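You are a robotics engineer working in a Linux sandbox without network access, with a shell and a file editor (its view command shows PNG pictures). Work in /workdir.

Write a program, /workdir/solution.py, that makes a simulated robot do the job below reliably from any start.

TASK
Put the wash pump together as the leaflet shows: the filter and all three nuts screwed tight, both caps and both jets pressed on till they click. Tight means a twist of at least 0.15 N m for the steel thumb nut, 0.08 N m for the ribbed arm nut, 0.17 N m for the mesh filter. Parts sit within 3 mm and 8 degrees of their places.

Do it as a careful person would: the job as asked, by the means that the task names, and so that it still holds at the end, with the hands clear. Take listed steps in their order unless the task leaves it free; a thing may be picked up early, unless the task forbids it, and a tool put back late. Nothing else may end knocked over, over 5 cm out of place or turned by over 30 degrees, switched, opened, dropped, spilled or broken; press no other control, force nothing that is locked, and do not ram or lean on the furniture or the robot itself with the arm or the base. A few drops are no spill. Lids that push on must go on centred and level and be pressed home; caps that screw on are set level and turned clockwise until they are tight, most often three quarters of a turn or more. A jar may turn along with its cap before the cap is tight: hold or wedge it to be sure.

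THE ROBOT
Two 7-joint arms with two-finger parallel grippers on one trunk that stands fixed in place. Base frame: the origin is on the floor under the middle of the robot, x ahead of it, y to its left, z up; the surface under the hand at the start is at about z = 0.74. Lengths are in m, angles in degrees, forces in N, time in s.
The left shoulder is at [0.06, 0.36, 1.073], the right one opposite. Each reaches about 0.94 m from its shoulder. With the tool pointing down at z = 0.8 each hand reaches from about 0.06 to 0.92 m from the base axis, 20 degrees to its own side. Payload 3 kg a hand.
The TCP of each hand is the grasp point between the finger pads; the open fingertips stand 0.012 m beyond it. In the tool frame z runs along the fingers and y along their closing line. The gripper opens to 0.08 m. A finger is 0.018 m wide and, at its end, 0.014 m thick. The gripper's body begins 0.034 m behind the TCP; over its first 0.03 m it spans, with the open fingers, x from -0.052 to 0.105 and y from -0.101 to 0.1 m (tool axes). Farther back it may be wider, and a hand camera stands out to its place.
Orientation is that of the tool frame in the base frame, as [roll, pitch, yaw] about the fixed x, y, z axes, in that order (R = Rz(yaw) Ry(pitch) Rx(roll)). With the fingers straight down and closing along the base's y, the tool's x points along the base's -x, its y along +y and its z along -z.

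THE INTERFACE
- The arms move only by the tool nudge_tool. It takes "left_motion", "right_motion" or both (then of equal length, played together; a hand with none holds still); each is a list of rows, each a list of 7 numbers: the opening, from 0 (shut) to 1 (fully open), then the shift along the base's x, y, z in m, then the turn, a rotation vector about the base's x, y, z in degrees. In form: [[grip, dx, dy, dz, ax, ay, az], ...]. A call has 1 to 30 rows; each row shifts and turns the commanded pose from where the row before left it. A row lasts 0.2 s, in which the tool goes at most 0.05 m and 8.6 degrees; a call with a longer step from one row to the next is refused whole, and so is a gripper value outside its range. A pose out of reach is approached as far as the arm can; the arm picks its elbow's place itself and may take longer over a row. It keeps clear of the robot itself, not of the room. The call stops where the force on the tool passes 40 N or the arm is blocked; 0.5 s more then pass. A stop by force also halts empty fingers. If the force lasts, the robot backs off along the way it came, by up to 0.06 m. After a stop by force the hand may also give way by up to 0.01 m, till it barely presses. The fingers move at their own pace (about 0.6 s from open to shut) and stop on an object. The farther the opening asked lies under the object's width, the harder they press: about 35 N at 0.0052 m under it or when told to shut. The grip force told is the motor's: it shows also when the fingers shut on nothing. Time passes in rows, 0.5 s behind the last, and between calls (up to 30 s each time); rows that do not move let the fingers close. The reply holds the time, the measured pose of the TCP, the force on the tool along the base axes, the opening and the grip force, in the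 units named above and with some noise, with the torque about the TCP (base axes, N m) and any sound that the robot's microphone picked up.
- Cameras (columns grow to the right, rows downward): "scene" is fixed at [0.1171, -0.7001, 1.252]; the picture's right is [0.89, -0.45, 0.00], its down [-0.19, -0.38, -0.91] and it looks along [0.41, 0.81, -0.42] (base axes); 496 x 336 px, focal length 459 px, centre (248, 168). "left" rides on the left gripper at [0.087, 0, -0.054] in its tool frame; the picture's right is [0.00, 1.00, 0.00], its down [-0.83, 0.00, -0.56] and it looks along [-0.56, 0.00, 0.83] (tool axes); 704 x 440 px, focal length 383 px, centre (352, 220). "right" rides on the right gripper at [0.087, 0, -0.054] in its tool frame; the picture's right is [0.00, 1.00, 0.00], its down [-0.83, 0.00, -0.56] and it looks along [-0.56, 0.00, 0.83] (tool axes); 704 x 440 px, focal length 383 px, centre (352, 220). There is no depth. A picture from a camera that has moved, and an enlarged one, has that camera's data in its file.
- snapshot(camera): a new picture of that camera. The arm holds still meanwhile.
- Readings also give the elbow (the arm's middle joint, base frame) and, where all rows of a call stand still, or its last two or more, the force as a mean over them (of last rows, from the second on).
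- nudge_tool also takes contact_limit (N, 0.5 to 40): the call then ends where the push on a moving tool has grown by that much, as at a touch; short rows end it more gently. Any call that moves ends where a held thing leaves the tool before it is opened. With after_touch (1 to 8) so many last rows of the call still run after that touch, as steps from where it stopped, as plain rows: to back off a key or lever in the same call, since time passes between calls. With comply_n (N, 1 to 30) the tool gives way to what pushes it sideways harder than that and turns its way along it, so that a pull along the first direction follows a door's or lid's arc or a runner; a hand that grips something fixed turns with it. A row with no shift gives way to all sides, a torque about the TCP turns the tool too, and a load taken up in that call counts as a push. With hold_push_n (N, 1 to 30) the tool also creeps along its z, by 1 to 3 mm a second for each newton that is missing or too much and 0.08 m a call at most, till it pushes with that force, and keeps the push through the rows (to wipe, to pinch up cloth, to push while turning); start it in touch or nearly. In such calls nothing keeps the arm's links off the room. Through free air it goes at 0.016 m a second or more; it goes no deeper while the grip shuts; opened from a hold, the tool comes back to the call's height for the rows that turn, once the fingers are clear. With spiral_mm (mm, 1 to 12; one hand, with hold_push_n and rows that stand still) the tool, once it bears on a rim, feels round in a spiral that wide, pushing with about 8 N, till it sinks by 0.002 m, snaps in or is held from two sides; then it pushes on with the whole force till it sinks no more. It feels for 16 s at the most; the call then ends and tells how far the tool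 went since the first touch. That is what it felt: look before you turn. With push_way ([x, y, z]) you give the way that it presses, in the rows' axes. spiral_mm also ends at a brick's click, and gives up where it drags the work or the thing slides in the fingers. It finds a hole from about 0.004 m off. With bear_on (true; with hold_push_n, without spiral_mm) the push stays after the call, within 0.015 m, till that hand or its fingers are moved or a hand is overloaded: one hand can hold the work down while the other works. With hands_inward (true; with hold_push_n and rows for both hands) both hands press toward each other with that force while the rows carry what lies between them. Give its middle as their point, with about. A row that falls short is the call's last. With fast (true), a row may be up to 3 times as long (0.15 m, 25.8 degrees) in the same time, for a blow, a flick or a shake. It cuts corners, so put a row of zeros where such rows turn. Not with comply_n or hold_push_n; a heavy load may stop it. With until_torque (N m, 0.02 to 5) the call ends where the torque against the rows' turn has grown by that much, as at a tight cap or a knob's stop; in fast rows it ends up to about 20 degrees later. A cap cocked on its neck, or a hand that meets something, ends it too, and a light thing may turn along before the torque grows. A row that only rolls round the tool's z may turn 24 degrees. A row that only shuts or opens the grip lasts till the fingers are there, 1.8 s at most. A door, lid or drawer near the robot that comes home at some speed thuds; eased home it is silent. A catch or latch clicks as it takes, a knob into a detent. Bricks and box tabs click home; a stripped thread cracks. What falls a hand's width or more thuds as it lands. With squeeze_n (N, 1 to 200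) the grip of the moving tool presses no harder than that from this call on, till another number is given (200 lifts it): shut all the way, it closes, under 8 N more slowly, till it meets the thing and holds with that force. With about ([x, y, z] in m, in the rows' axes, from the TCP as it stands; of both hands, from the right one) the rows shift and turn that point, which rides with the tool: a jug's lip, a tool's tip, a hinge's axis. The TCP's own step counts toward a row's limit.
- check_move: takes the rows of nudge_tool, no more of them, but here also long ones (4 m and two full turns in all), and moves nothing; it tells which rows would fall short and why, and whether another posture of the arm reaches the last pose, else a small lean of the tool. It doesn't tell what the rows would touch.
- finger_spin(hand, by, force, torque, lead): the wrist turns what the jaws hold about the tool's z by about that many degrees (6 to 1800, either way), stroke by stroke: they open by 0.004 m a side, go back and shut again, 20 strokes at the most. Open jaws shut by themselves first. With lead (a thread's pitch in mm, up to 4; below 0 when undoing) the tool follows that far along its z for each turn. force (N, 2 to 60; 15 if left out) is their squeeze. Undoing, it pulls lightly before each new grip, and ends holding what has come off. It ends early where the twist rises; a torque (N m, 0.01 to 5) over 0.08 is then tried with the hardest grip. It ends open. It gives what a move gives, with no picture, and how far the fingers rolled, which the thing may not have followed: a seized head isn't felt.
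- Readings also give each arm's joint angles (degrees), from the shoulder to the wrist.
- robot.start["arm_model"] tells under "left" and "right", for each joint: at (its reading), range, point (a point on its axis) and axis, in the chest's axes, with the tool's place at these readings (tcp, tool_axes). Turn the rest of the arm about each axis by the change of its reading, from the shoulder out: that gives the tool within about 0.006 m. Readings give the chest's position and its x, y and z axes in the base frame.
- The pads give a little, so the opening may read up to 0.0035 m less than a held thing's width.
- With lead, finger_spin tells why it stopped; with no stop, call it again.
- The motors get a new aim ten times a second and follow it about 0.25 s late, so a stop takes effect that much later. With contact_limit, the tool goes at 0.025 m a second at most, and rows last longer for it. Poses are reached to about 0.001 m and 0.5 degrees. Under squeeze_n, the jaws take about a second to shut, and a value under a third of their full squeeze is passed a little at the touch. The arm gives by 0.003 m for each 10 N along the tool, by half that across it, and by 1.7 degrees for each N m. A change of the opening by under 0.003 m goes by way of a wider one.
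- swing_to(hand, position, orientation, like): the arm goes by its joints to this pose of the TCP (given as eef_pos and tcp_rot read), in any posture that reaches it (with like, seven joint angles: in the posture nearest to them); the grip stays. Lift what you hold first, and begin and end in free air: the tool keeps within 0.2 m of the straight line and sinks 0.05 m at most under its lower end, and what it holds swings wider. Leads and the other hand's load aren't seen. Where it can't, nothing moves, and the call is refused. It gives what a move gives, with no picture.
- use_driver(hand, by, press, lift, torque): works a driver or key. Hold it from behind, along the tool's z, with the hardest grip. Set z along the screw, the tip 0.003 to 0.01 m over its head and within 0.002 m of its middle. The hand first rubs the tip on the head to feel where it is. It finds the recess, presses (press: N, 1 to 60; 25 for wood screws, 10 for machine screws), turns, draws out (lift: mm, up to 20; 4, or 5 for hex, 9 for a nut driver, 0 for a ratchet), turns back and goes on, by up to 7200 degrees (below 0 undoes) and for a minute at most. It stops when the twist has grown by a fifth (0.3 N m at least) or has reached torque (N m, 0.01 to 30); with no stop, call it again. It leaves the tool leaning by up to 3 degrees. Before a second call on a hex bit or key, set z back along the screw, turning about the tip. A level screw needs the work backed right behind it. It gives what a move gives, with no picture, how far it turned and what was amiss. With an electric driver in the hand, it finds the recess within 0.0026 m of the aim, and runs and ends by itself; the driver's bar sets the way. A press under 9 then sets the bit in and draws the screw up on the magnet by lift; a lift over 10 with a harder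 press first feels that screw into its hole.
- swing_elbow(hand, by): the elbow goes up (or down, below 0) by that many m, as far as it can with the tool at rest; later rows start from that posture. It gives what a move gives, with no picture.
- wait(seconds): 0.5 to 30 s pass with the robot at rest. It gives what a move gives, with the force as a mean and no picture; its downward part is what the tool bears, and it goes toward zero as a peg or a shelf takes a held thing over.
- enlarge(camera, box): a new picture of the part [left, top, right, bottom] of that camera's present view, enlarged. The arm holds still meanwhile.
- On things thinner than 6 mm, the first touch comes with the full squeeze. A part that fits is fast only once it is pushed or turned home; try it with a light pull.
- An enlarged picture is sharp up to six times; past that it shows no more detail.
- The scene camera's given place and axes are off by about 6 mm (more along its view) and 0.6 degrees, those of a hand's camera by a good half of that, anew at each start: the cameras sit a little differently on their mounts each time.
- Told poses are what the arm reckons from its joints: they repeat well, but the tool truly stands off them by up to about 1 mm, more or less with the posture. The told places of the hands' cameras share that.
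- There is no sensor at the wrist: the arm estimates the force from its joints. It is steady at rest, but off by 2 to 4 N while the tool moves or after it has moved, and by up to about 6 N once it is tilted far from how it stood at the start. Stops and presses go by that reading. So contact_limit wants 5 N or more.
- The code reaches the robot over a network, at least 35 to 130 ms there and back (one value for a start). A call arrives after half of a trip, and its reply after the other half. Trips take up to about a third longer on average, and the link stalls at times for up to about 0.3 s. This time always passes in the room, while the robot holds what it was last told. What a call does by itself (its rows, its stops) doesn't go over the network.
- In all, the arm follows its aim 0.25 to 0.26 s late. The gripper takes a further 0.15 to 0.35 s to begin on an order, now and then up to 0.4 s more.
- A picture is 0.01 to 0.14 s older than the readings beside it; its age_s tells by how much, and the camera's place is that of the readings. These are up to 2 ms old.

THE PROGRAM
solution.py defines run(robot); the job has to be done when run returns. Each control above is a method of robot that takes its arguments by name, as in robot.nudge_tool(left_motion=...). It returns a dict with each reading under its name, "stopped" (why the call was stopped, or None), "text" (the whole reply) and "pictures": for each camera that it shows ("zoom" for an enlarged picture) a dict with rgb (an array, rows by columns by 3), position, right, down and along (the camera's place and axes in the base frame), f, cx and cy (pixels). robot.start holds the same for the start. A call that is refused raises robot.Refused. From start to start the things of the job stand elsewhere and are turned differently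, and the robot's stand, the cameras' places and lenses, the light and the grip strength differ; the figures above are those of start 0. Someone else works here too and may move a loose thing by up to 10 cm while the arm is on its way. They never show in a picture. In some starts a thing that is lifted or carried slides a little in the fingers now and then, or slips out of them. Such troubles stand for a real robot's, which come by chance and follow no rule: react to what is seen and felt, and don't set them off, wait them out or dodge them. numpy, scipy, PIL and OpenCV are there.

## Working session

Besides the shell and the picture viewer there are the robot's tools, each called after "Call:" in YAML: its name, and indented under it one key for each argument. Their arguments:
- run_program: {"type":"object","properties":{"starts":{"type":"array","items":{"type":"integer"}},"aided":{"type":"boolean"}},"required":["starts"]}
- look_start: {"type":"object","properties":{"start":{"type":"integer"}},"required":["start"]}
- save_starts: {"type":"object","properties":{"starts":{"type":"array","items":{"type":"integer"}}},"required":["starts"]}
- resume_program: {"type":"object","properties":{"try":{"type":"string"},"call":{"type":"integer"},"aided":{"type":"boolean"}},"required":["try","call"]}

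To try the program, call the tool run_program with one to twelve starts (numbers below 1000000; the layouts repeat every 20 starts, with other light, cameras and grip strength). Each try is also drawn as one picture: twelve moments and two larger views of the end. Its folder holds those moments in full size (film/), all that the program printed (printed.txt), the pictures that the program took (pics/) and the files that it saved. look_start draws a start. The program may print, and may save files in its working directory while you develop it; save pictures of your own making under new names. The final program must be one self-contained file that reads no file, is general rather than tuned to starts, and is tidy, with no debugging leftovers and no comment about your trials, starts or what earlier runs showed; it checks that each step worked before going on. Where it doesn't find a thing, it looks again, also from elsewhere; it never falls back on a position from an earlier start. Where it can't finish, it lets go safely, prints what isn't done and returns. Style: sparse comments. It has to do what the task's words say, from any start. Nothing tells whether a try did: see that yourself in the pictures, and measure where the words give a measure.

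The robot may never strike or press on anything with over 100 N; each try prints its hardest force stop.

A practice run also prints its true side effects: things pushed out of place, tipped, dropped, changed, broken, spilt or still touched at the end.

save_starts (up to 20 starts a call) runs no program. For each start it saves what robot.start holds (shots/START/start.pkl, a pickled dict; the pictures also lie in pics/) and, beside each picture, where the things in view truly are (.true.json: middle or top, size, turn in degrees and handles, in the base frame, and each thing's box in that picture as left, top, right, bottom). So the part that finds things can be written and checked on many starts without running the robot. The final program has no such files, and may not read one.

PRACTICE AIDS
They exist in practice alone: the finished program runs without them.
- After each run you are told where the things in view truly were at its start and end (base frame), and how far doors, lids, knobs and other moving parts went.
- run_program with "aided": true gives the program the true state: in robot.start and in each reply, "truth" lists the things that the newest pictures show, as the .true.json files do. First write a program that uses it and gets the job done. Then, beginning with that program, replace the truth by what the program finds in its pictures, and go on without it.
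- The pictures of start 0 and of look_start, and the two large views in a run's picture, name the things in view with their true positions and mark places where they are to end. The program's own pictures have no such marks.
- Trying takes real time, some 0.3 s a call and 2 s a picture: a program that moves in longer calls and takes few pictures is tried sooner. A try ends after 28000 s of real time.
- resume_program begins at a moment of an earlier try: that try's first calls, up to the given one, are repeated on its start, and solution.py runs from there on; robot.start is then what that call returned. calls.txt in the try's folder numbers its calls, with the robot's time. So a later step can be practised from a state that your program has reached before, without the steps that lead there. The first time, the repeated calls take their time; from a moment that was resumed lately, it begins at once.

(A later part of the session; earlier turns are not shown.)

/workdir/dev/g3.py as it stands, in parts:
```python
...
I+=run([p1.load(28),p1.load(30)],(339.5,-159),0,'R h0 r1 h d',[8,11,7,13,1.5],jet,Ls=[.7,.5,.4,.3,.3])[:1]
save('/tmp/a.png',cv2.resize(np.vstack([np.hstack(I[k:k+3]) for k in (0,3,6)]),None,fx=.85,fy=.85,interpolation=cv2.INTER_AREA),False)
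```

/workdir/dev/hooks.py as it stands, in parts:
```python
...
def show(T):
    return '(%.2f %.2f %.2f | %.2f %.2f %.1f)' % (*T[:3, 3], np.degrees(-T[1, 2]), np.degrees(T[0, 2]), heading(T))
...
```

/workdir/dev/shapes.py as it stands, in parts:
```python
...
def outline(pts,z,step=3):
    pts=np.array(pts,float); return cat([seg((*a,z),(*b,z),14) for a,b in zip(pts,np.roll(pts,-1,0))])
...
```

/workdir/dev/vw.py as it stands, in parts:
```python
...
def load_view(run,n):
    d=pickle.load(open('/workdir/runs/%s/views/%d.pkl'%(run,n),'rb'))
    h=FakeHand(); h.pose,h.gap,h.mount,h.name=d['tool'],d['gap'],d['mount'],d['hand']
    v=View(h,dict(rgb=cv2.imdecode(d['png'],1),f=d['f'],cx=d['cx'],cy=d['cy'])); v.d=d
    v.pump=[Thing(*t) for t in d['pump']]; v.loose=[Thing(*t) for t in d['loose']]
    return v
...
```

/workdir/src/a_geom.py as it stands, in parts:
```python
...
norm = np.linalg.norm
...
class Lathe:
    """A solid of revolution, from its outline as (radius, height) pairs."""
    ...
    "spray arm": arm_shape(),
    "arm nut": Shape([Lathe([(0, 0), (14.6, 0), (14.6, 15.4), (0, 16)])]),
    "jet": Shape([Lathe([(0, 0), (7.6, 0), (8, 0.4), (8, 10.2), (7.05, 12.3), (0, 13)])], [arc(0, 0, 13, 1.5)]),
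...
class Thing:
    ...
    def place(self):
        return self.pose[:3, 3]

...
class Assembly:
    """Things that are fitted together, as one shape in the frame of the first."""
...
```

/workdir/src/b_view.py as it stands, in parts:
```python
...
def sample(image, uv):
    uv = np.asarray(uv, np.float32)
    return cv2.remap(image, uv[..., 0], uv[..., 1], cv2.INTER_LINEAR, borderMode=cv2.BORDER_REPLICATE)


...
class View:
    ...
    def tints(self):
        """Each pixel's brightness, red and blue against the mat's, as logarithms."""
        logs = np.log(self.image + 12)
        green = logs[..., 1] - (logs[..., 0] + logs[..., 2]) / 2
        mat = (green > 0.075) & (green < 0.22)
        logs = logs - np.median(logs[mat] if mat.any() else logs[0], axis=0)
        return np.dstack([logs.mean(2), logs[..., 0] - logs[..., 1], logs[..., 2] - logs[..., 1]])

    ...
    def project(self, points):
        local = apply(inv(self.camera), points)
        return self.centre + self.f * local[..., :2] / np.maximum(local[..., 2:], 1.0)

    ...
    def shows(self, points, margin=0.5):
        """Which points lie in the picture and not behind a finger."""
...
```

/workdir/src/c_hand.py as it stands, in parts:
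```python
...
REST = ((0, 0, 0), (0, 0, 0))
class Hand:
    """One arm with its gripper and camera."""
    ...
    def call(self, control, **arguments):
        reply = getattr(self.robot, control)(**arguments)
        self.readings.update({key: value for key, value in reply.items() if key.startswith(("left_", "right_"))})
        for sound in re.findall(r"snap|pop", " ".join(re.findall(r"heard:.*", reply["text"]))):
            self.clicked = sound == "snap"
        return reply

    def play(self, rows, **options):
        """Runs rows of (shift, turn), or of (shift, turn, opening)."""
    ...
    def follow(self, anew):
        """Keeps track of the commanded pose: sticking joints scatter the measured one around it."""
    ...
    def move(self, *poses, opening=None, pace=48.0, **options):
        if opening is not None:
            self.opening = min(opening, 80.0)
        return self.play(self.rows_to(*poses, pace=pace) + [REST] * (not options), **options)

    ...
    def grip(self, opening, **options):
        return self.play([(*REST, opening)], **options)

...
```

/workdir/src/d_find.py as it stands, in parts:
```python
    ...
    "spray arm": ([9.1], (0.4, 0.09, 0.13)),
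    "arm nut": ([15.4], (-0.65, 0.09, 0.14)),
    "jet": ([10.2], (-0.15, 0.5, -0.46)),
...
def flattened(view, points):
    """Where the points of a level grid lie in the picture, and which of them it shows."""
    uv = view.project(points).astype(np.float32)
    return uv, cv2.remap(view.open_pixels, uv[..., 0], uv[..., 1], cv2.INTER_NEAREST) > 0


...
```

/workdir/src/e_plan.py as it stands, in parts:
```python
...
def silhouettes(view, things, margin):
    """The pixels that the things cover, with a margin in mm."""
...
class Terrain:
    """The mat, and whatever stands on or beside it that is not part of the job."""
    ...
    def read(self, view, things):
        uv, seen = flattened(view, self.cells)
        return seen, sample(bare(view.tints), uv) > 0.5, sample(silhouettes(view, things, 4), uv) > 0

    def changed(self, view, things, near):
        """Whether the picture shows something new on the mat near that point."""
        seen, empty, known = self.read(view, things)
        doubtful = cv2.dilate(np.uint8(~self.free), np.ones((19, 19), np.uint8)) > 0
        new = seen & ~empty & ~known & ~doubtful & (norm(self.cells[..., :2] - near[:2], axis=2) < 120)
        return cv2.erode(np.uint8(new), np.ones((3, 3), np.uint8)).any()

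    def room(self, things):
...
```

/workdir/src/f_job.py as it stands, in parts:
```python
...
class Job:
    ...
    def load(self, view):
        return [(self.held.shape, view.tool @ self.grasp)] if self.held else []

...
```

```bash
cd /workdir && n=$(grep -n "screw arm nut" runs/024_start1/log.txt | head -1 | cut -d: -f1); tail -n +$((n-14)) runs/024_start1/log.txt | grep -v "nut (0\|nut (-0" | cut -c1-170 | sed -n 1,42p
```

```text
 479 t760     r nudge 2 {'contact_limit': 6} (554.60 -75.90 861.80 | 0.35 -0.20 149.9) gap 28.9/12 [-3.5, -4.4, 7.2] [0.31, 0.36, 0.09]  
 479 t760   depth 73.5
 480 t765     r nudge 25  (556.70 -77.30 860.90 | -0.43 -0.33 -30.6) gap 28.9/12 [3.8, -7.1, 2.6] [0.11, 0.3, 0.19]  
 481 t767     r nudge 1  (556.50 -77.20 860.80 | -0.43 -0.33 -30.7) gap 35.9/0 [1.1, -1.0, 0.5] [0.16, 0.37, 0.19]  
 481 t767 inspect arm nut
 482 t768     r nudge 2  (555.10 -74.60 900.20 | -0.42 -0.33 -30.2) gap 35.9/0 [1.0, -0.3, 0.0] [0.08, 0.26, 0.11]  
 483 t769     r nudge 2  (556.20 -75.10 899.90 | 0.22 -0.02 -30.7) gap 35.9/0 [0.3, -1.6, 0.1] [0.11, 0.16, 0.1]  
 484 t769     fit#359 v164 housing (559.17 -111.74 739.74 | -0.37 0.21 -84.1) 0.75  TRUE(560 -111 740 yaw -84 tilt 0)
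 485 t769     fit#360 v165 arm nut (555.64 -76.84 834.90 | -0.08 -0.09 -126.5) 0.23  TRUE(556 -76 845 yaw -16 tilt 0)
 485 t769     fit#361 v165 arm nut (555.55 -76.55 837.65 | -0.48 0.04 -126.5) 0.22  TRUE(556 -76 845 yaw -16 tilt 0)
 485 t769     fit#362 v165 arm nut (555.34 -76.56 838.15 | -0.41 -0.13 -126.5) 0.26  TRUE(556 -76 845 yaw -16 tilt 0)
 485 t769     fit#363 v165 arm nut (555.35 -76.48 843.96 | -0.37 -0.30 -126.5) 0.58  TRUE(556 -76 845 yaw -16 tilt 0)
 485 t769     fit#364 v165 arm nut (555.90 -76.97 843.39 | 0.49 1.28 -126.5) 0.68  TRUE(556 -76 845 yaw -16 tilt 0)
 485 t769   over 8.66
 485 t769 screw arm nut 
 486 t776     r nudge 25  (556.70 -78.30 893.20 | 0.09 -0.44 164.6) gap 35.9/0 [0.7, -1.0, -1.1] [0.26, 0.18, 0.17]  
 487 t778     r nudge 1 {'contact_limit': 15} (556.00 -77.50 858.40 | 0.11 -0.34 164.6) gap 35.9/0 [1.5, -0.9, -0.2] [0.18, 0.28, 0.18]  
 488 t783     r nudge 20 {'squeeze_n': 15} (555.80 -77.50 858.60 | 0.22 0.04 164.9) gap 35.5/0 [0.4, -2.1, -0.2] [0.29, 0.16, 0.03]  
 489 t789     r nudge 20 {'squeeze_n': 15} (555.90 -77.70 857.30 | -0.07 0.12 164.7) gap 35.5/0 [0.5, -1.7, -0.3] [0.26, 0.11, 0.1]  
 490 t795     r nudge 20 {'squeeze_n': 15} (555.70 -77.30 856.90 | 0.11 -0.34 164.6) gap 35.5/0 [0.0, -1.6, -0.2] [0.24, 0.04, 0.12]  
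 491 t800     r nudge 20 {'squeeze_n': 15} (555.90 -77.80 856.20 | 0.17 -0.15 164.7) gap 35.5/0 [0.6, -0.7, -0.2] [0.14, 0.11, 0.11]  
 492 t806     r nudge 20 {'squeeze_n': 15} (556.30 -77.40 854.90 | 0.12 0.07 164.9) gap 35.5/0 [0.5, -0.8, -0.1] [-0.02, 0.03, 0.25]  
 493 t812     r nudge 20 {'squeeze_n': 15} (556.40 -77.90 854.50 | 0.17 -0.15 165.0) gap 35.1/0 [0.7, -0.2, 1.2] [0.06, 0.19, 0.09]  
 494 t817     r nudge 20 {'squeeze_n': 15} (556.70 -77.70 853.70 | -0.03 -0.10 164.6) gap 35.5/0 [-0.2, -1.3, 0.4] [0.21, 0.07, 0.2]  
 495 t823     r nudge 20 {'squeeze_n': 15} (556.30 -77.90 852.80 | -0.03 -0.10 164.7) gap 35.5/0 [-0.1, -0.9, 0.9] [0.17, 0.03, 0.18]  
 496 t829     r nudge 20 {'squeeze_n': 15} (556.30 -77.30 853.10 | 0.07 -0.12 164.8) gap 35.5/0 [1.4, -1.0, -0.5] [0.21, 0.26, 0.18]  
 497 t835     r nudge 20 {'squeeze_n': 15} (556.50 -77.80 852.90 | -0.03 -0.10 164.8) gap 36.3/0 [-0.3, -0.3, 0.8] [0.09, -0.04, 0.1]  
 498 t841     r nudge 20 {'squeeze_n': 15} (557.00 -77.80 853.40 | 0.03 0.10 164.8) gap 35.5/0 [0.0, -1.0, 0.1] [0.24, 0.05, 0.03]  
 499 t846     r nudge 20 {'squeeze_n': 15} (556.20 -77.70 853.70 | 0.17 -0.15 164.9) gap 35.5/0 [0.3, -2.0, -0.5] [0.27, 0.16, 0.09]  
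 500 t852     r nudge 20 {'squeeze_n': 15} (556.60 -77.60 853.50 | 0.12 0.07 164.7) gap 35.5/0 [0.5, -0.6, -0.4] [0.14, 0.24, 0.13]  
 500 t852 inspect arm nut
 501 t852     r nudge 2  (556.00 -77.20 900.60 | 0.10 -0.03 164.6) gap 35.5/0 [1.9, -0.5, -0.6] [0.3, 0.35, 0.07]  
 502 t854     r nudge 2  (556.10 -77.40 900.40 | 0.12 0.07 164.5) gap 35.5/0 [0.9, -0.3, -0.2] [0.2, 0.25, 0.14]  
 503 t854     fit#365 v166 housing (561.61 -112.11 740.02 | -0.02 -0.03 -84.4) 0.22  TRUE(550 -111 740 yaw -103 tilt 0)
 503 t854     fit#366 v166 housing (549.70 -111.11 739.56 | 0.17 0.12 -103.6) 0.48  TRUE(550 -111 740 yaw -103 tilt 0)
 504 t854     fit#367 v167 arm nut (557.34 -77.19 834.13 | -0.11 -1.06 -146.0) 0.64  TRUE(559 -77 836 yaw -31 tilt 0)
 504 t854     fit#368 v167 arm nut (557.34 -77.19 834.14 | -0.11 -1.04 -146.0) 0.64  TRUE(559 -77 836 yaw -31 tilt 0)
 504 t854     fit#369 v167 arm nut (557.37 -77.20 834.15 | -0.16 -1.08 -146.0) 0.62  TRUE(559 -77 836 yaw -31 tilt 0)
 504 t854     fit#370 v167 arm nut (558.22 -77.00 840.41 | 0.38 -0.03 -146.0) 0.23  TRUE(559 -77 836 yaw -31 tilt 0)
 504 t854     fit#371 v167 arm nut (558.32 -77.22 842.14 | -0.15 0.04 -146.0) 0.26  TRUE(559 -77 836 yaw -31 tilt 0)
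 504 t854   over -0.43
 504 t854 ok   arm nut r over -0.4 call 504 t854 real 1656
```

```bash
cd /workdir && ls runs | head -40 | tr '\n' ' '; grep -l "squeeze" runs/0[01]*/printed.txt; for f in $(grep -l -i "sq" runs/0[01]*/printed.txt); do echo == $f; tail -40 $f | cut -c1-170; done | tail -120; ls runs/024_start0; cat dev/x9.py
```

```text
002_start0 003_start0 004_start0 005_start0 006_start0 007_start0 008_start0 009_start0 010_start0 011_start0 012_start0 013_start0 014_start0 015_start0 016_start0 017_start0 018_start0 018_start1 018_start2 018_start3 018_start4 018_start5 018_start6 018_start7 019_start20 019_start21 019_start22 019_start23 019_start24 019_start25 019_start26 019_start27 019_start28 019_start29 019_start30 019_start31 020_start32 020_start33 020_start34 020_start35 runs/016_start0/printed.txt
== runs/016_start0/printed.txt
5 t265.3 (547.10 91.80 798.40 | 0.28 0.07 -31.7) gap 23.4 gf 10 F[0.6, 0.6, -1.6] T[0.01, 0.03, 0.01] stop= [] -0.035+-0.025 [(-86.0, 0.74), (-159.0, 0.776)]
6 t273.1 (547.10 91.70 797.80 | 0.28 0.07 -31.7) gap 23.0 gf 8 F[1.2, 1.9, -1.8] T[-0.09, 0.09, -0.07] stop= [] -0.065+-0.005 [(-86.0, 0.74), (133.0, 0.775)]
7 t280.4 (547.10 92.00 798.30 | 0.12 -0.19 -32.0) gap 23.7 gf 10 F[1.2, 0.4, -0.6] T[0.01, 0.15, -0.03] stop= [] -0.105+-0.005 [(-86.0, 0.74), (61.0, 0.775)]
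8 t287.0 (547.20 91.70 798.60 | 0.22 -0.02 -32.1) gap 23.3 gf 10 F[1.2, 0.5, -0.3] T[0.12, 0.0, -0.02] stop= [] -0.065+-0.035 [(-86.0, 0.74), (-11.0, 0.775)]
9 t293.6 (547.30 91.60 798.30 | 0.08 -0.05 -32.0) gap 23.0 gf 8 F[1.2, 1.2, -0.9] T[-0.22, 0.17, 0.01] stop= [] 0.055+-0.005 [(-86.0, 0.74), (-77.0, 0.775)]
10 t300.2 (547.20 91.70 798.40 | 0.14 0.03 -31.8) gap 23.7 gf 10 F[1.3, 1.7, -1.5] T[-0.22, 0.15, 0.03] stop= [] -0.010+-0.000 [(-86.0, 0.74), (-148.0, 0.775)]
11 t306.6 (547.70 91.70 798.60 | -0.12 0.19 -31.9) gap 23.3 gf 10 F[0.2, -0.3, -2.3] T[-0.08, 0.11, -0.09] stop= [] -0.020+-0.020 [(-86.0, 0.74), (139.0, 0.774)]
12 t313.5 (547.60 91.70 798.50 | 0.08 -0.05 -32.0) gap 23.0 gf 8 F[0.9, 1.2, -1.0] T[-0.17, 0.06, -0.06] stop= [] -0.080+-0.000 [(-86.0, 0.74), (73.0, 0.774)]
13 t320.0 (547.80 91.60 798.70 | 0.17 -0.11 -32.3) gap 23.7 gf 9 F[3.6, -0.1, -1.2] T[-0.01, 0.05, -0.13] stop= [] -0.160+-0.010 [(-86.0, 0.74), (1.0, 0.774)]
14 t327.1 (547.10 91.70 798.80 | -0.02 -0.22 -32.0) gap 23.5 gf 6 F[2.7, -0.3, -0.5] T[-0.02, 0.22, -0.12] stop= [] -0.005+-0.035 [(-86.0, 0.74), (-26.0, 0.774)]
squeeze 8 0.005+-0.015 -0.085+-0.009
   t344.5 (547.30 91.90 798.00 | 0.04 -0.09 23.9) gap 23.4 gf 6 F[1.0, 1.5, -2.2] T[-0.1, 0.21, -0.03] stop= [] -0.018+-0.015 [(-86.0, 0.74), (-26.0, 0.774)]
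   t350.8 (547.10 91.80 798.00 | 0.10 0.01 8.0) gap 23.7 gf 9 F[2.6, 0.0, -2.2] T[-0.03, 0.2, -0.02] stop= [] -0.028+-0.011 [(-86.0, 0.74), (-26.0, 0.774)]
   t356.5 (547.30 91.80 798.00 | 0.10 -0.01 -8.0) gap 23.1 gf 7 F[2.4, 0.2, -1.6] T[-0.12, 0.04, -0.04] stop= [] -0.030+-0.024 [(-86.0, 0.74), (-26.0, 0.774)]
   t362.3 (546.50 92.20 797.90 | 0.13 0.05 -23.9) gap 23.7 gf 8 F[2.6, 1.5, -1.7] T[-0.08, 0.29, -0.01] stop= [] -0.073+-0.015 [(-86.0, 0.74), (-27.0, 0.774)]
  open -0.128+-0.013 [(-86.0, 0.74), (-27.0, 0.774)]
squeeze 12 -0.048+-0.040 -0.045+-0.009
   t387.5 (546.90 91.90 798.10 | 0.09 0.04 24.0) gap 23.3 gf 9 F[0.2, 0.9, -1.0] T[0.06, 0.12, 0.12] stop= [] 0.035+-0.021 [(-86.0, 0.74), (-27.0, 0.774)]
   t393.7 (546.70 91.90 798.10 | 0.08 0.11 8.2) gap 23.4 gf 11 F[0.0, -0.5, -0.5] T[0.13, 0.08, 0.06] stop= [] 0.058+-0.019 [(-86.0, 0.74), (-28.0, 0.774)]
   t399.5 (547.20 91.90 798.20 | 0.11 0.09 -7.9) gap 23.1 gf 10 F[2.4, 0.5, -2.0] T[0.08, 0.17, -0.1] stop= [] -0.037+-0.008 [(-86.0, 0.74), (-27.0, 0.774)]
   t405.4 (546.30 92.40 798.20 | 0.17 0.14 -23.8) gap 23.4 gf 11 F[-0.5, 1.9, -1.3] T[-0.14, 0.18, -0.01] stop= [] -0.010+-0.014 [(-86.0, 0.74), (-29.0, 0.774)]
  open -0.062+-0.008 [(-86.0, 0.74), (-29.0, 0.774)]
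squeeze 16 -0.045+-0.015 -0.003+-0.008
   t430.1 (546.60 91.90 798.40 | -0.00 -0.00 23.9) gap 23.3 gf 14 F[0.5, 1.0, -1.7] T[-0.06, 0.08, -0.04] stop= [] -0.070+-0.019 [(-86.0, 0.74), (-29.0, 0.774)]
   t435.9 (546.30 92.00 798.30 | 0.09 0.11 7.9) gap 23.1 gf 14 F[0.5, 2.1, -1.3] T[-0.17, 0.04, 0.07] stop= [] -0.005+-0.032 [(-86.0, 0.74), (-31.0, 0.774)]
   t441.7 (546.70 92.10 798.40 | -0.01 -0.10 -8.1) gap 23.3 gf 14 F[-0.2, 2.3, -1.5] T[-0.11, 0.01, -0.03] stop= [] -0.065+-0.011 [(-86.0, 0.74), (-31.0, 0.774)]
   t447.5 (546.70 92.30 798.40 | 0.09 -0.04 -23.9) gap 23.1 gf 13 F[1.3, 3.5, -0.4] T[-0.25, 0.11, -0.03] stop= [] -0.053+-0.018 [(-86.0, 0.74), (-32.0, 0.774)]
  open -0.090+-0.032 [(-86.0, 0.74), (-32.0, 0.774)]
squeeze 22 -0.035+-0.018 0.025+-0.005
   t471.9 (547.10 91.80 798.00 | 0.04 -0.09 24.1) gap 23.3 gf 22 F[0.5, 1.6, -0.8] T[0.0, 0.02, 0.06] stop= [] -0.043+-0.030 [(-86.0, 0.74), (-37.0, 0.774)]
   t477.8 (547.00 91.90 798.00 | 0.11 -0.09 7.9) gap 22.7 gf 20 F[0.2, 2.2, -1.3] T[-0.13, -0.06, 0.0] stop= [] -0.040+-0.041 [(-86.0, 0.74)]
   t483.6 (547.20 92.00 798.00 | 0.09 -0.11 -8.0) gap 23.3 gf 22 F[1.3, -0.4, -1.2] T[0.15, 0.2, 0.1] stop= [] -0.015+-0.043 [(-86.0, 0.74), (-38.0, 0.774)]
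   t489.4 (547.30 91.90 798.10 | 0.09 -0.04 -23.9) gap 22.7 gf 20 F[-0.3, 0.7, -1.1] T[-0.06, 0.02, 0.18] stop= [] 0.005+-0.030 [(-86.0, 0.74), (-38.0, 0.774)]
  open 0.015+-0.011 [(-86.0, 0.74), (-38.0, 0.774)]
squeeze 200 -0.043+-0.028 -0.062+-0.045
   t514.1 (546.90 91.70 798.40 | 0.13 -0.05 24.5) gap 22.6 gf 35 F[0.9, 3.0, -1.5] T[0.01, 0.07, 0.21] stop= [] 0.030+-0.066 [(-86.0, 0.74), (-47.0, 0.774)]
   t519.9 (547.00 91.90 798.40 | -0.14 0.28 8.1) gap 23.0 gf 35 F[1.4, 0.0, -1.2] T[0.2, 0.14, -0.02] stop= [] -0.012+-0.071 [(-86.0, 0.74), (-47.0, 0.774)]
   t525.6 (546.70 92.00 798.40 | -0.20 0.03 -7.5) gap 22.7 gf 35 F[2.3, 3.3, -0.6] T[-0.32, 0.11, 0.26] stop= [] 0.065+-0.056 [(-86.0, 0.74), (-48.0, 0.774)]
   t531.5 (547.00 92.00 798.40 | 0.04 0.09 -23.8) gap 22.9 gf 34 F[1.8, 2.1, 0.0] T[-0.17, 0.17, 0.12] stop= [] 0.005+-0.038 [(-86.0, 0.74), (-48.0, 0.774)]
  open -0.065+-0.022 [(-86.0, 0.74), (-48.0, 0.774)]
calls.txt
film
film.png
fits
log.txt
pics
printed.txt
solution.py
state_102.pkl
state_207.pkl
state_247.pkl
state_270.pkl
state_451.pkl
state_64.pkl
views

def nut(R):
    r = R.call('snapshot', camera='right')
    return [(t['yaw'], t['foot_top_z'][0]) for t in r['truth'] if ('thumb' in t['name'] and t['centre'][2] > .77) or 'housing' in t['name']]
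def tz(R, n=6):
    v = [R.call('wait', seconds=0.5)['right_ft_torque'][2] for _ in range(n)]
    return '%.3f+-%.3f' % (np.mean(v), np.std(v))
def run(robot):
    s = Proto(robot, '/workdir/dev/st2.pkl'); L, R = s.H['left'], s.H['right']
    R.grip(29)
    g = frame(*apply(s.housing, (*STUDS[0], 57.5)), 4 + 36)
    R.move(g)
    turn = [((0, 0, 0), (0, 0, -24))] * 3; back = [((0, 0, 0), (0, 0, 24))] * 3
    last = None
    for k in range(16):
        r = R.play([(*REST, 0)] + turn + [REST], squeeze_n=8); t = tz(R, 2); n = nut(R); print(k, brief(R, r), t, n)
        R.play([(*REST, 29)] + back + [REST])
        if last is not None and abs(wrap(n[1][0] - last + 72)) > 30: break
        last = n[1][0]
    for sq in (8, 12, 16, 22, 200):
        R.move(g); t0 = tz(R, 4); R.grip(0, squeeze_n=sq); print('squeeze', sq, t0, tz(R, 4))
        for k in range(4):
            r = R.play([((0, 0, 0), (0, 0, -8))] * 2 + [REST]); print('  ', brief(R, r), tz(R, 4), nut(R))
        R.grip(29); print('  open', tz(R, 4), nut(R))
```

```bash
cd /workdir && grep -n "EXP 22\|EXP 1 " runs/024_start0/log.txt | cut -c1-80; sed -n 133,135p runs/024_start0/calls.txt | cut -c1-200; cat > dev/x12.py <<'E'

def run(robot):
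    rd = dict(robot.start); h = Hand(robot, 'right', rd); h.follow(True)
    nut = h.gap < 45; W = 36 if nut else 58; name = 'arm nut' if nut else 'filter'
    def tr():
        T = h.call('snapshot', camera='right')['truth']
        g = lambda n: [t for t in T if n in t['name']]
        return 'part %s housing %s %s' % (g(name)[0]['yaw'], g('housing')[0]['yaw'], 'arm %s' % g('spray arm')[0]['yaw'] if nut else '')
    print(name, show(h.pose), tr()); home = h.aim.copy(); y0 = h.yaw
    for sq, way in ((6, -1), (4, 1), (6, -1), (9, -1), (4, 1), (6, 1), (13, -1), (4, 1), (6, 1), (9, 1), (20, -1), (6, 1), (9, 1), (35, -1), (6, 1), (9, 1), (13, 1), (20, 1)):
        h.grip(0, squeeze_n=sq); a = tr(); tz = [rd['right_ft_torque'][2]]
        for _ in range(3):
            r = h.play([(REST[0], (0, 0, 5 * way))] * (2 if way < 0 else 1) + [REST] * 2); tz.append(rd['right_ft_torque'][2])
        b = tr(); gf = rd['right_grip_force']; h.grip(W)
        print('sq %d/%.0f way %d | gripped %s | turned %s | open %s' % (sq, gf, way, a, b, tr()), tz, re.findall('heard.*', r['text']))
        h.move(home)
E
cat src/a_geom.py src/b_view.py src/c_hand.py dev/hooks.py dev/x12.py > solution.py
```

```text
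258: 133 t200 EXP 1 TRUE(480 -2 750 yaw -134 tilt 0) | housing TRUE(503 54 740 y
532: 335 t477 EXP 1 TRUE(502 88 844 yaw 170 tilt 0) | housing TRUE(502 53 740 ya
574: 377 t573 EXP 22 TRUE(502 88 836 yaw -27 tilt 0) | housing TRUE(502 53 740 y
133 199.7 s snapshot
134 202.4 s nudge_tool
135 203.3 s nudge_tool
```

Call:
resume_program:
  try: "024_start0"
  call: 133
  aided: true

```text
start 0: the program ran to its end; ended at 371 s after 163 calls; force stops 0; side effects: none; picture: runs/025_start0/film.png
truly, at the start (base frame, m): pump housing middle [0.512, 0.054, 0.764], turned -87.0 degrees; shaft seal middle [0.574, 0.256, 0.744], turned 44.0 degrees; pump impeller middle [0.638, 0.229, 0.75], turned -102.0 degrees; pump cover middle [0.446, 0.29, 0.778], turned -16.0 degrees; thrust ring middle [0.64, 0.317, 0.745], turned 58.0 degrees; spare spray arm middle [0.34, 0.072, 0.749], turned -59.0 degrees; drain valve middle [0.549, 0.182, 0.757], turned 37.0 degrees; coarse strainer middle [0.4, -0.098, 0.759], turned 111.0 degrees; impeller cap middle [0.528, 0.229, 0.745], turned -134.0 degrees; steel thumb nut middle [0.671, -0.217, 0.749], turned -160.0 degrees; steel thumb nut middle [0.624, -0.064, 0.749], turned -11.0 degrees; ribbed arm nut middle [0.402, -0.179, 0.748], turned 88.0 degrees; spray jet middle [0.341, -0.16, 0.746], turned 159.0 degrees; spray jet middle [0.3, -0.062, 0.746], turned -144.0 degrees; valve cap middle [0.631, 0.095, 0.752], turned -177.0 degrees; mesh filter middle [0.491, -0.11, 0.763], turned -57.0 degrees
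truly, at the end (base frame, m): pump housing middle [0.521, 0.047, 0.764], turned -100.0 degrees; shaft seal middle [0.517, 0.083, 0.756], turned -26.0 degrees; pump impeller middle [0.638, 0.229, 0.75], turned -102.0 degrees; pump cover middle [0.514, 0.097, 0.816], turned -98.0 degrees; thrust ring middle [0.64, 0.317, 0.745], turned 58.0 degrees; spare spray arm middle [0.34, 0.072, 0.749], turned -59.0 degrees; drain valve middle [0.549, 0.182, 0.757], turned 37.0 degrees; coarse strainer middle [0.4, -0.098, 0.759], turned 111.0 degrees; impeller cap middle [0.528, 0.229, 0.745], turned -134.0 degrees; steel thumb nut middle [0.671, -0.217, 0.749], turned -160.0 degrees; steel thumb nut middle [0.624, -0.064, 0.749], turned -11.0 degrees; ribbed arm nut middle [0.402, -0.179, 0.748], turned 88.0 degrees; spray jet middle [0.341, -0.16, 0.746], turned 159.0 degrees; spray jet middle [0.3, -0.062, 0.746], turned -144.0 degrees; valve cap middle [0.631, 0.095, 0.752], turned -177.0 degrees; mesh filter middle [0.477, -0.001, 0.773], turned -130.0 degrees
0  | open part -134.0 housing -89.0  [0.03, 0.06, -0.1, -0.75] []
sq 6/8 way -1 | gripped part -134.0 housing -89.0  | turned part -134.0 housing -89.0  | open part -134.0 housing -89.0  [0.01, -0.01, 0.24, -0.01] []
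sq 9/9 way -1 | gripped part -134.0 housing -89.0  | turned part -135.0 housing -89.0  | open part -135.0 housing -89.0  [-0.02, 0.01, 0.09, 0.21] []
sq 4/4 way 1 | gripped part -135.0 housing -89.0  | turned part -134.0 housing -89.0  | open part -134.0 housing -89.0  [0.01, -0.01, -0.06, -0.45] []
sq 6/7 way 1 | gripped part -134.0 housing -89.0  | turned part -134.0 housing -89.0  | open part -134.0 housing -89.0  [0.0, -0.03, -0.11, -0.64] []
sq 13/13 way -1 | gripped part -134.0 housing -89.0  | turned part -135.0 housing -89.0  | open part -135.0 housing -89.0  [-0.1, 0.09, 0.14, 0.14] []
sq 4/6 way 1 | gripped part -135.0 housing -89.0  | turned part -135.0 housing -89.0  | open part -135.0 housing -89.0  [0.06, 0.02, -0.13, -0.6] []
sq 6/8 way 1 | gripped part -135.0 housing -89.0  | turned part -134.0 housing -89.0  | open part -134.0 housing -89.0  [-0.06, -0.12, -0.26, -0.81] []
sq 9/8 way 1 | gripped part -134.0 housing -89.0  | turned part -131.0 housing -86.0  | open part -131.0 housing -86.0  [-0.05, -0.06, -0.16, -0.55] []
sq 20/21 way -1 | gripped part -131.0 housing -86.0  | turned part -132.0 housing -87.0  | open part -132.0 housing -87.0  [-0.09, 0.2, 0.51, 0.21] []
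sq 6/7 way 1 | gripped part -132.0 housing -87.0  | turned part -132.0 housing -87.0  | open part -132.0 housing -87.0  [0.0, -0.15, -0.21, -0.49] []
sq 9/9 way 1 | gripped part -132.0 housing -87.0  | turned part -131.0 housing -87.0  | open part -131.0 housing -87.0  [-0.07, -0.19, -0.08, -0.42] []
sq 35/32 way -1 | gripped part -131.0 housing -87.0  | turned part -146.0 housing -101.0  | open part -146.0 housing -101.0  [-0.04, 0.39, 0.33, 0.5] []
sq 6/4 way 1 | gripped part -146.0 housing -101.0  | turned part -146.0 housing -101.0  | open part -146.0 housing -101.0  [-0.15, -0.81, -0.09, -0.16] []
sq 9/5 way 1 | gripped part -146.0 housing -101.0  | turned part -146.0 housing -101.0  | open part -146.0 housing -101.0  [-0.1, -0.19, -0.02, -0.06] []
sq 13/11 way 1 | gripped part -146.0 housing -101.0  | turned part -145.0 housing -100.0  | open part -145.0 housing -100.0  [-0.09, -0.19, -0.12, -0.03] []
sq 20/18 way 1 | gripped part -145.0 housing -100.0  | turned part -130.0 housing -100.0  | open part -130.0 housing -100.0  [-0.16, -0.27, -0.2, -0.23] []
```

```bash
cd /workdir
export OPENBLAS_NUM_THREADS=1; python3 - <<'E'
exec(open('/workdir/dev/vw.py').read())
ims=[]
for f in sorted(glob.glob('/workdir/runs/024*/views/*_terrain.pkl')):
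    run=f.split('/')[-3]; n=int(f.split('/')[-1].split('_')[0]); v=load_view(run,n)
    t=Terrain.__new__(Terrain); t.__dict__=pickle.load(open(f,'rb'))
    seen,empty,known=t.read(v,v.pump+v.loose)
    doubtful = cv2.dilate(np.uint8(~t.free), np.ones((19, 19), np.uint8)) > 0
    new = seen & ~empty & ~known & ~doubtful & (norm(t.cells[..., :2] - v.tool[:2,3], axis=2) < 120)
    er=cv2.erode(np.uint8(new), np.ones((3, 3), np.uint8))>0
    im=v.rgb.copy()
    for m,c in ((new,(255,255,0)),(er,(255,0,0))):
        for u,w in v.project(t.cells[m]): cv2.circle(im,(int(u),int(w)),2,c,-1)
    im=cv2.resize(np.ascontiguousarray(im[::-1,::-1,::-1]),None,fx=.55,fy=.55,interpolation=cv2.INTER_AREA); cv2.putText(im,'%s %d'%(run[-1],n),(3,15),0,.5,(0,255,255),1); ims.append(im)
ims+=[0*ims[0]]*(-len(ims)%4)
cv2.imwrite('/tmp/a.png',np.vstack([np.hstack(ims[k:k+4]) for k in range(0,len(ims),4)]))
E
```

```text
(no output)
```

View /tmp/a.png

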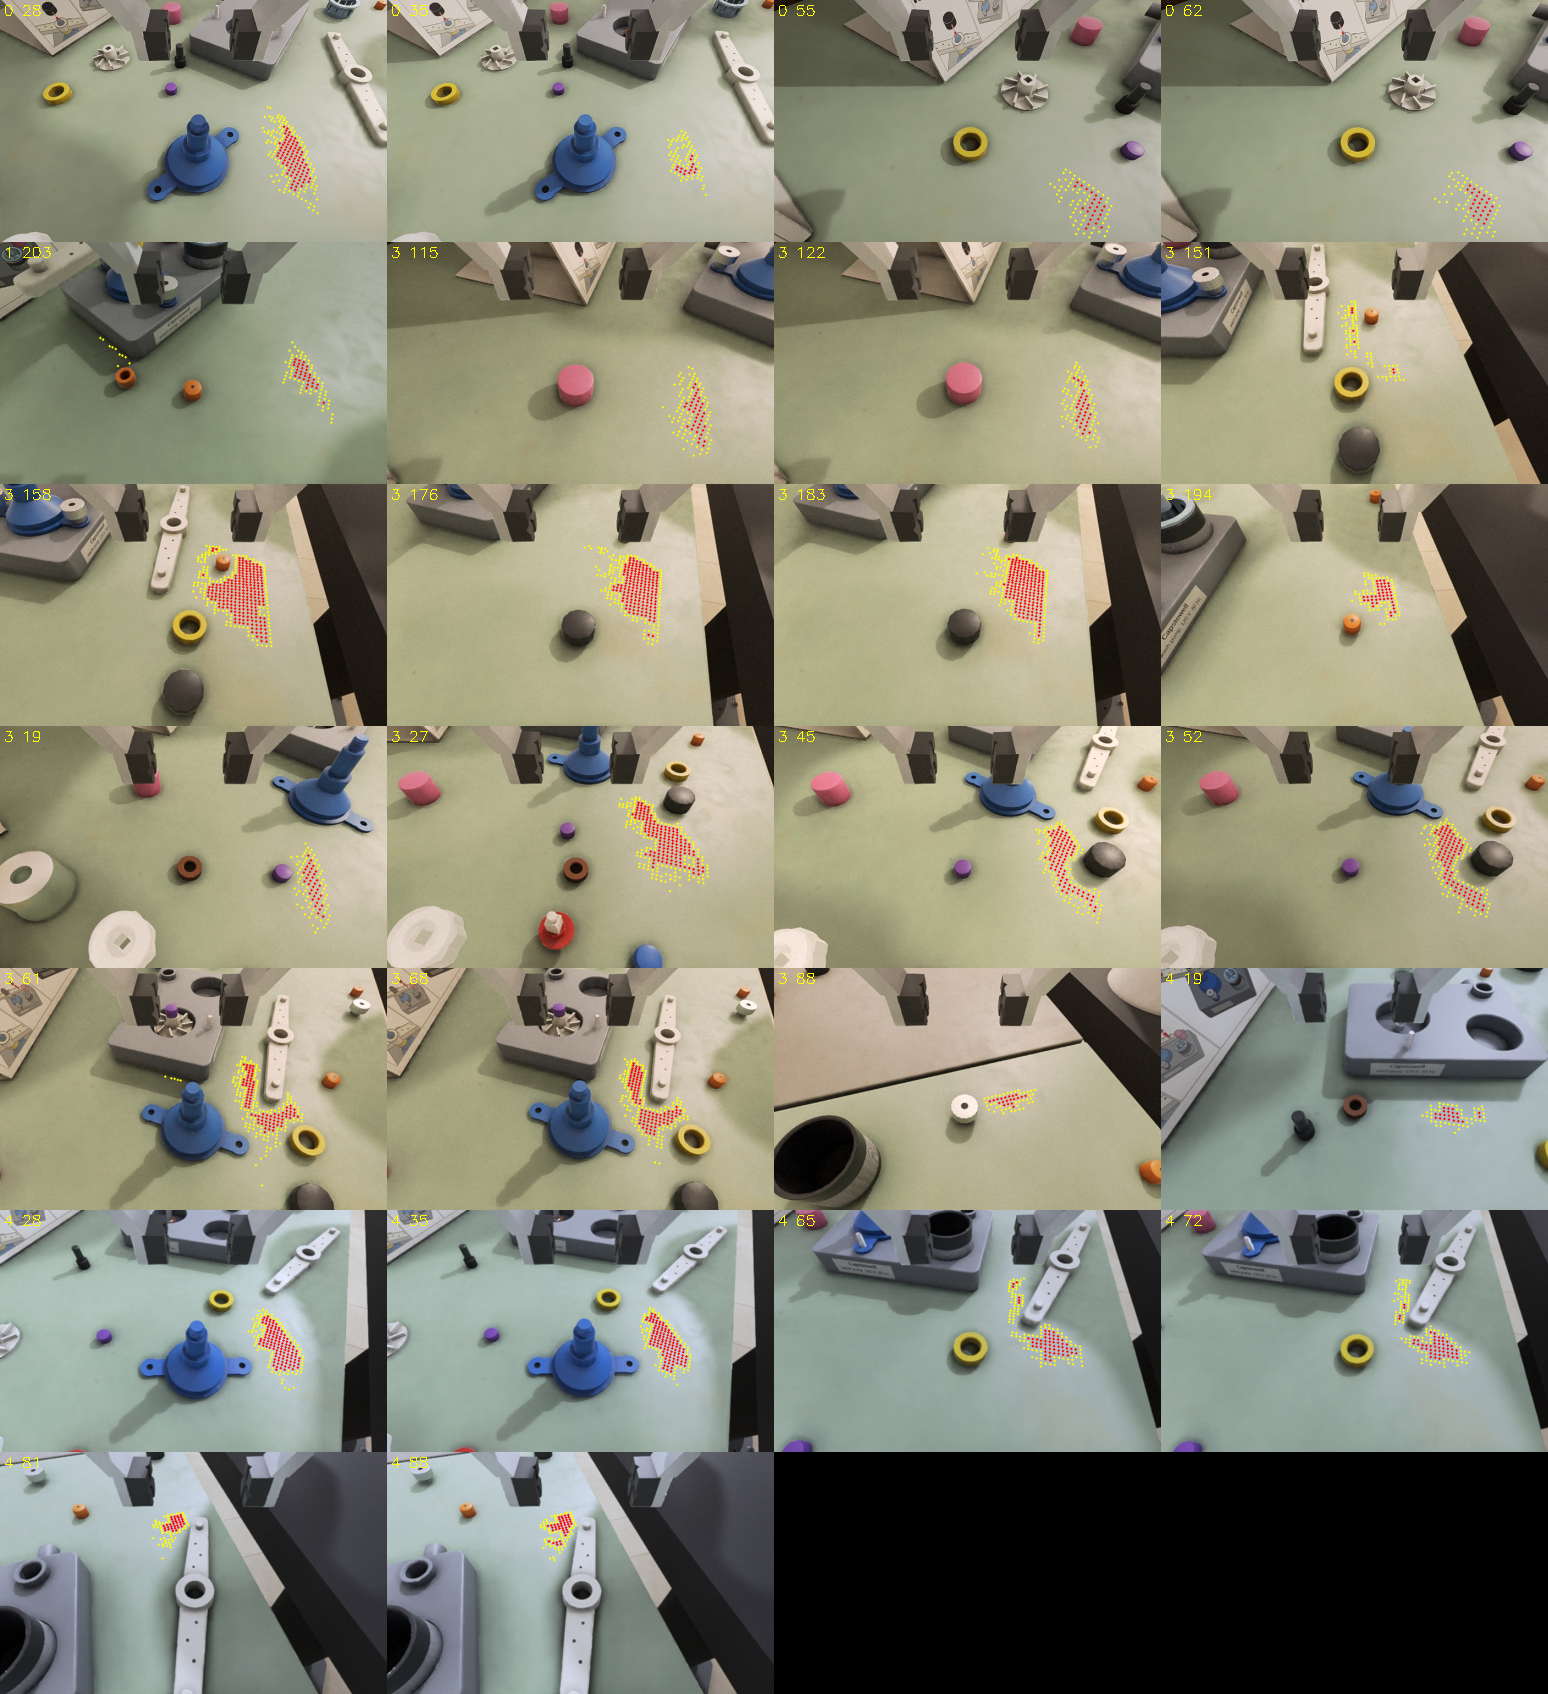

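```bash
cd /workdir && cp -r src /tmp/src_024 && python3 - <<'E'
import re
def sub(path, old, new, count=1):
    s=open(path).read(); assert s.count(old)>=1, old; assert count!=1 or s.count(old)==1, old
    open(path,'w').write(s.replace(old,new))
A,B,C,E_,F='src/a_geom.py','src/b_view.py','src/c_hand.py','src/e_plan.py','src/f_job.py'
sub(A,'Lathe([(0, 0), (14.6, 0), (14.6, 15.4), (0, 16)])','Lathe([(0, 0), (14.75, 0), (14.75, 14.4), (14.15, 15), (0, 15)])')
sub('src/d_find.py','"arm nut": ([15.4]','"arm nut": ([14.6]')
sub(E_,'''        return cv2.erode(np.uint8(new), np.ones((3, 3), np.uint8)).any()
''','''        # Glare has a strange colour too, but no sharp outline.
        colours = np.ascontiguousarray(view.tints[..., 1:])
        sharp = norm(cv2.morphologyEx(colours, cv2.MORPH_GRADIENT, np.ones((5, 5), np.uint8)), axis=2) > SHARP
        sharp = cv2.dilate(np.uint8(sharp & (silhouettes(view, things, 4) == 0)), np.ones((15, 15), np.uint8))
        new = cv2.erode(np.uint8(new), np.ones((3, 3), np.uint8)) > 0
        return np.sum(new & (sample(sharp, flattened(view, self.cells)[0]) > 0)) >= 2
''')
E
export OPENBLAS_NUM_THREADS=1; python3 - <<'E'
exec(open('/workdir/dev/vw.py').read())
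data=[]
for f in sorted(glob.glob('/workdir/runs/024*/views/*_terrain.pkl')):
    run=f.split('/')[-3]; n=int(f.split('/')[-1].split('_')[0]); v=load_view(run,n)
    t=Terrain.__new__(Terrain); t.__dict__=pickle.load(open(f,'rb')); data.append((run,n,v,t))
for SHARP in (0.08,0.1,0.13,0.16):
    fa=[(run[-1],n) for run,n,v,t in data if t.changed(v,v.pump+v.loose,v.tool[:3,3])]
    miss=[];tot=0
    for run,n,v,t in data:
        for p in v.loose:
            if norm(p.place[:2]-v.tool[:2,3])<100 and v.shows(p.tops).mean()>.9:
                tot+=1
                if not t.changed(v,v.pump+[q for q in v.loose if q is not p],v.tool[:3,3]): miss.append(p.name)
    print(SHARP,'false',fa,'missed',len(miss),tot,miss)
E
```

```text
0.08 false [('3', 158), ('3', 27), ('3', 45), ('3', 52)] missed 2 35 ['jet', 'thumb nut']
0.1 false [('3', 27)] missed 2 35 ['jet', 'thumb nut']
0.13 false [] missed 3 35 ['jet', 'thumb nut', 'spray arm']
0.16 false [] missed 4 35 ['jet', 'thumb nut', 'spray arm', 'spray arm']
```

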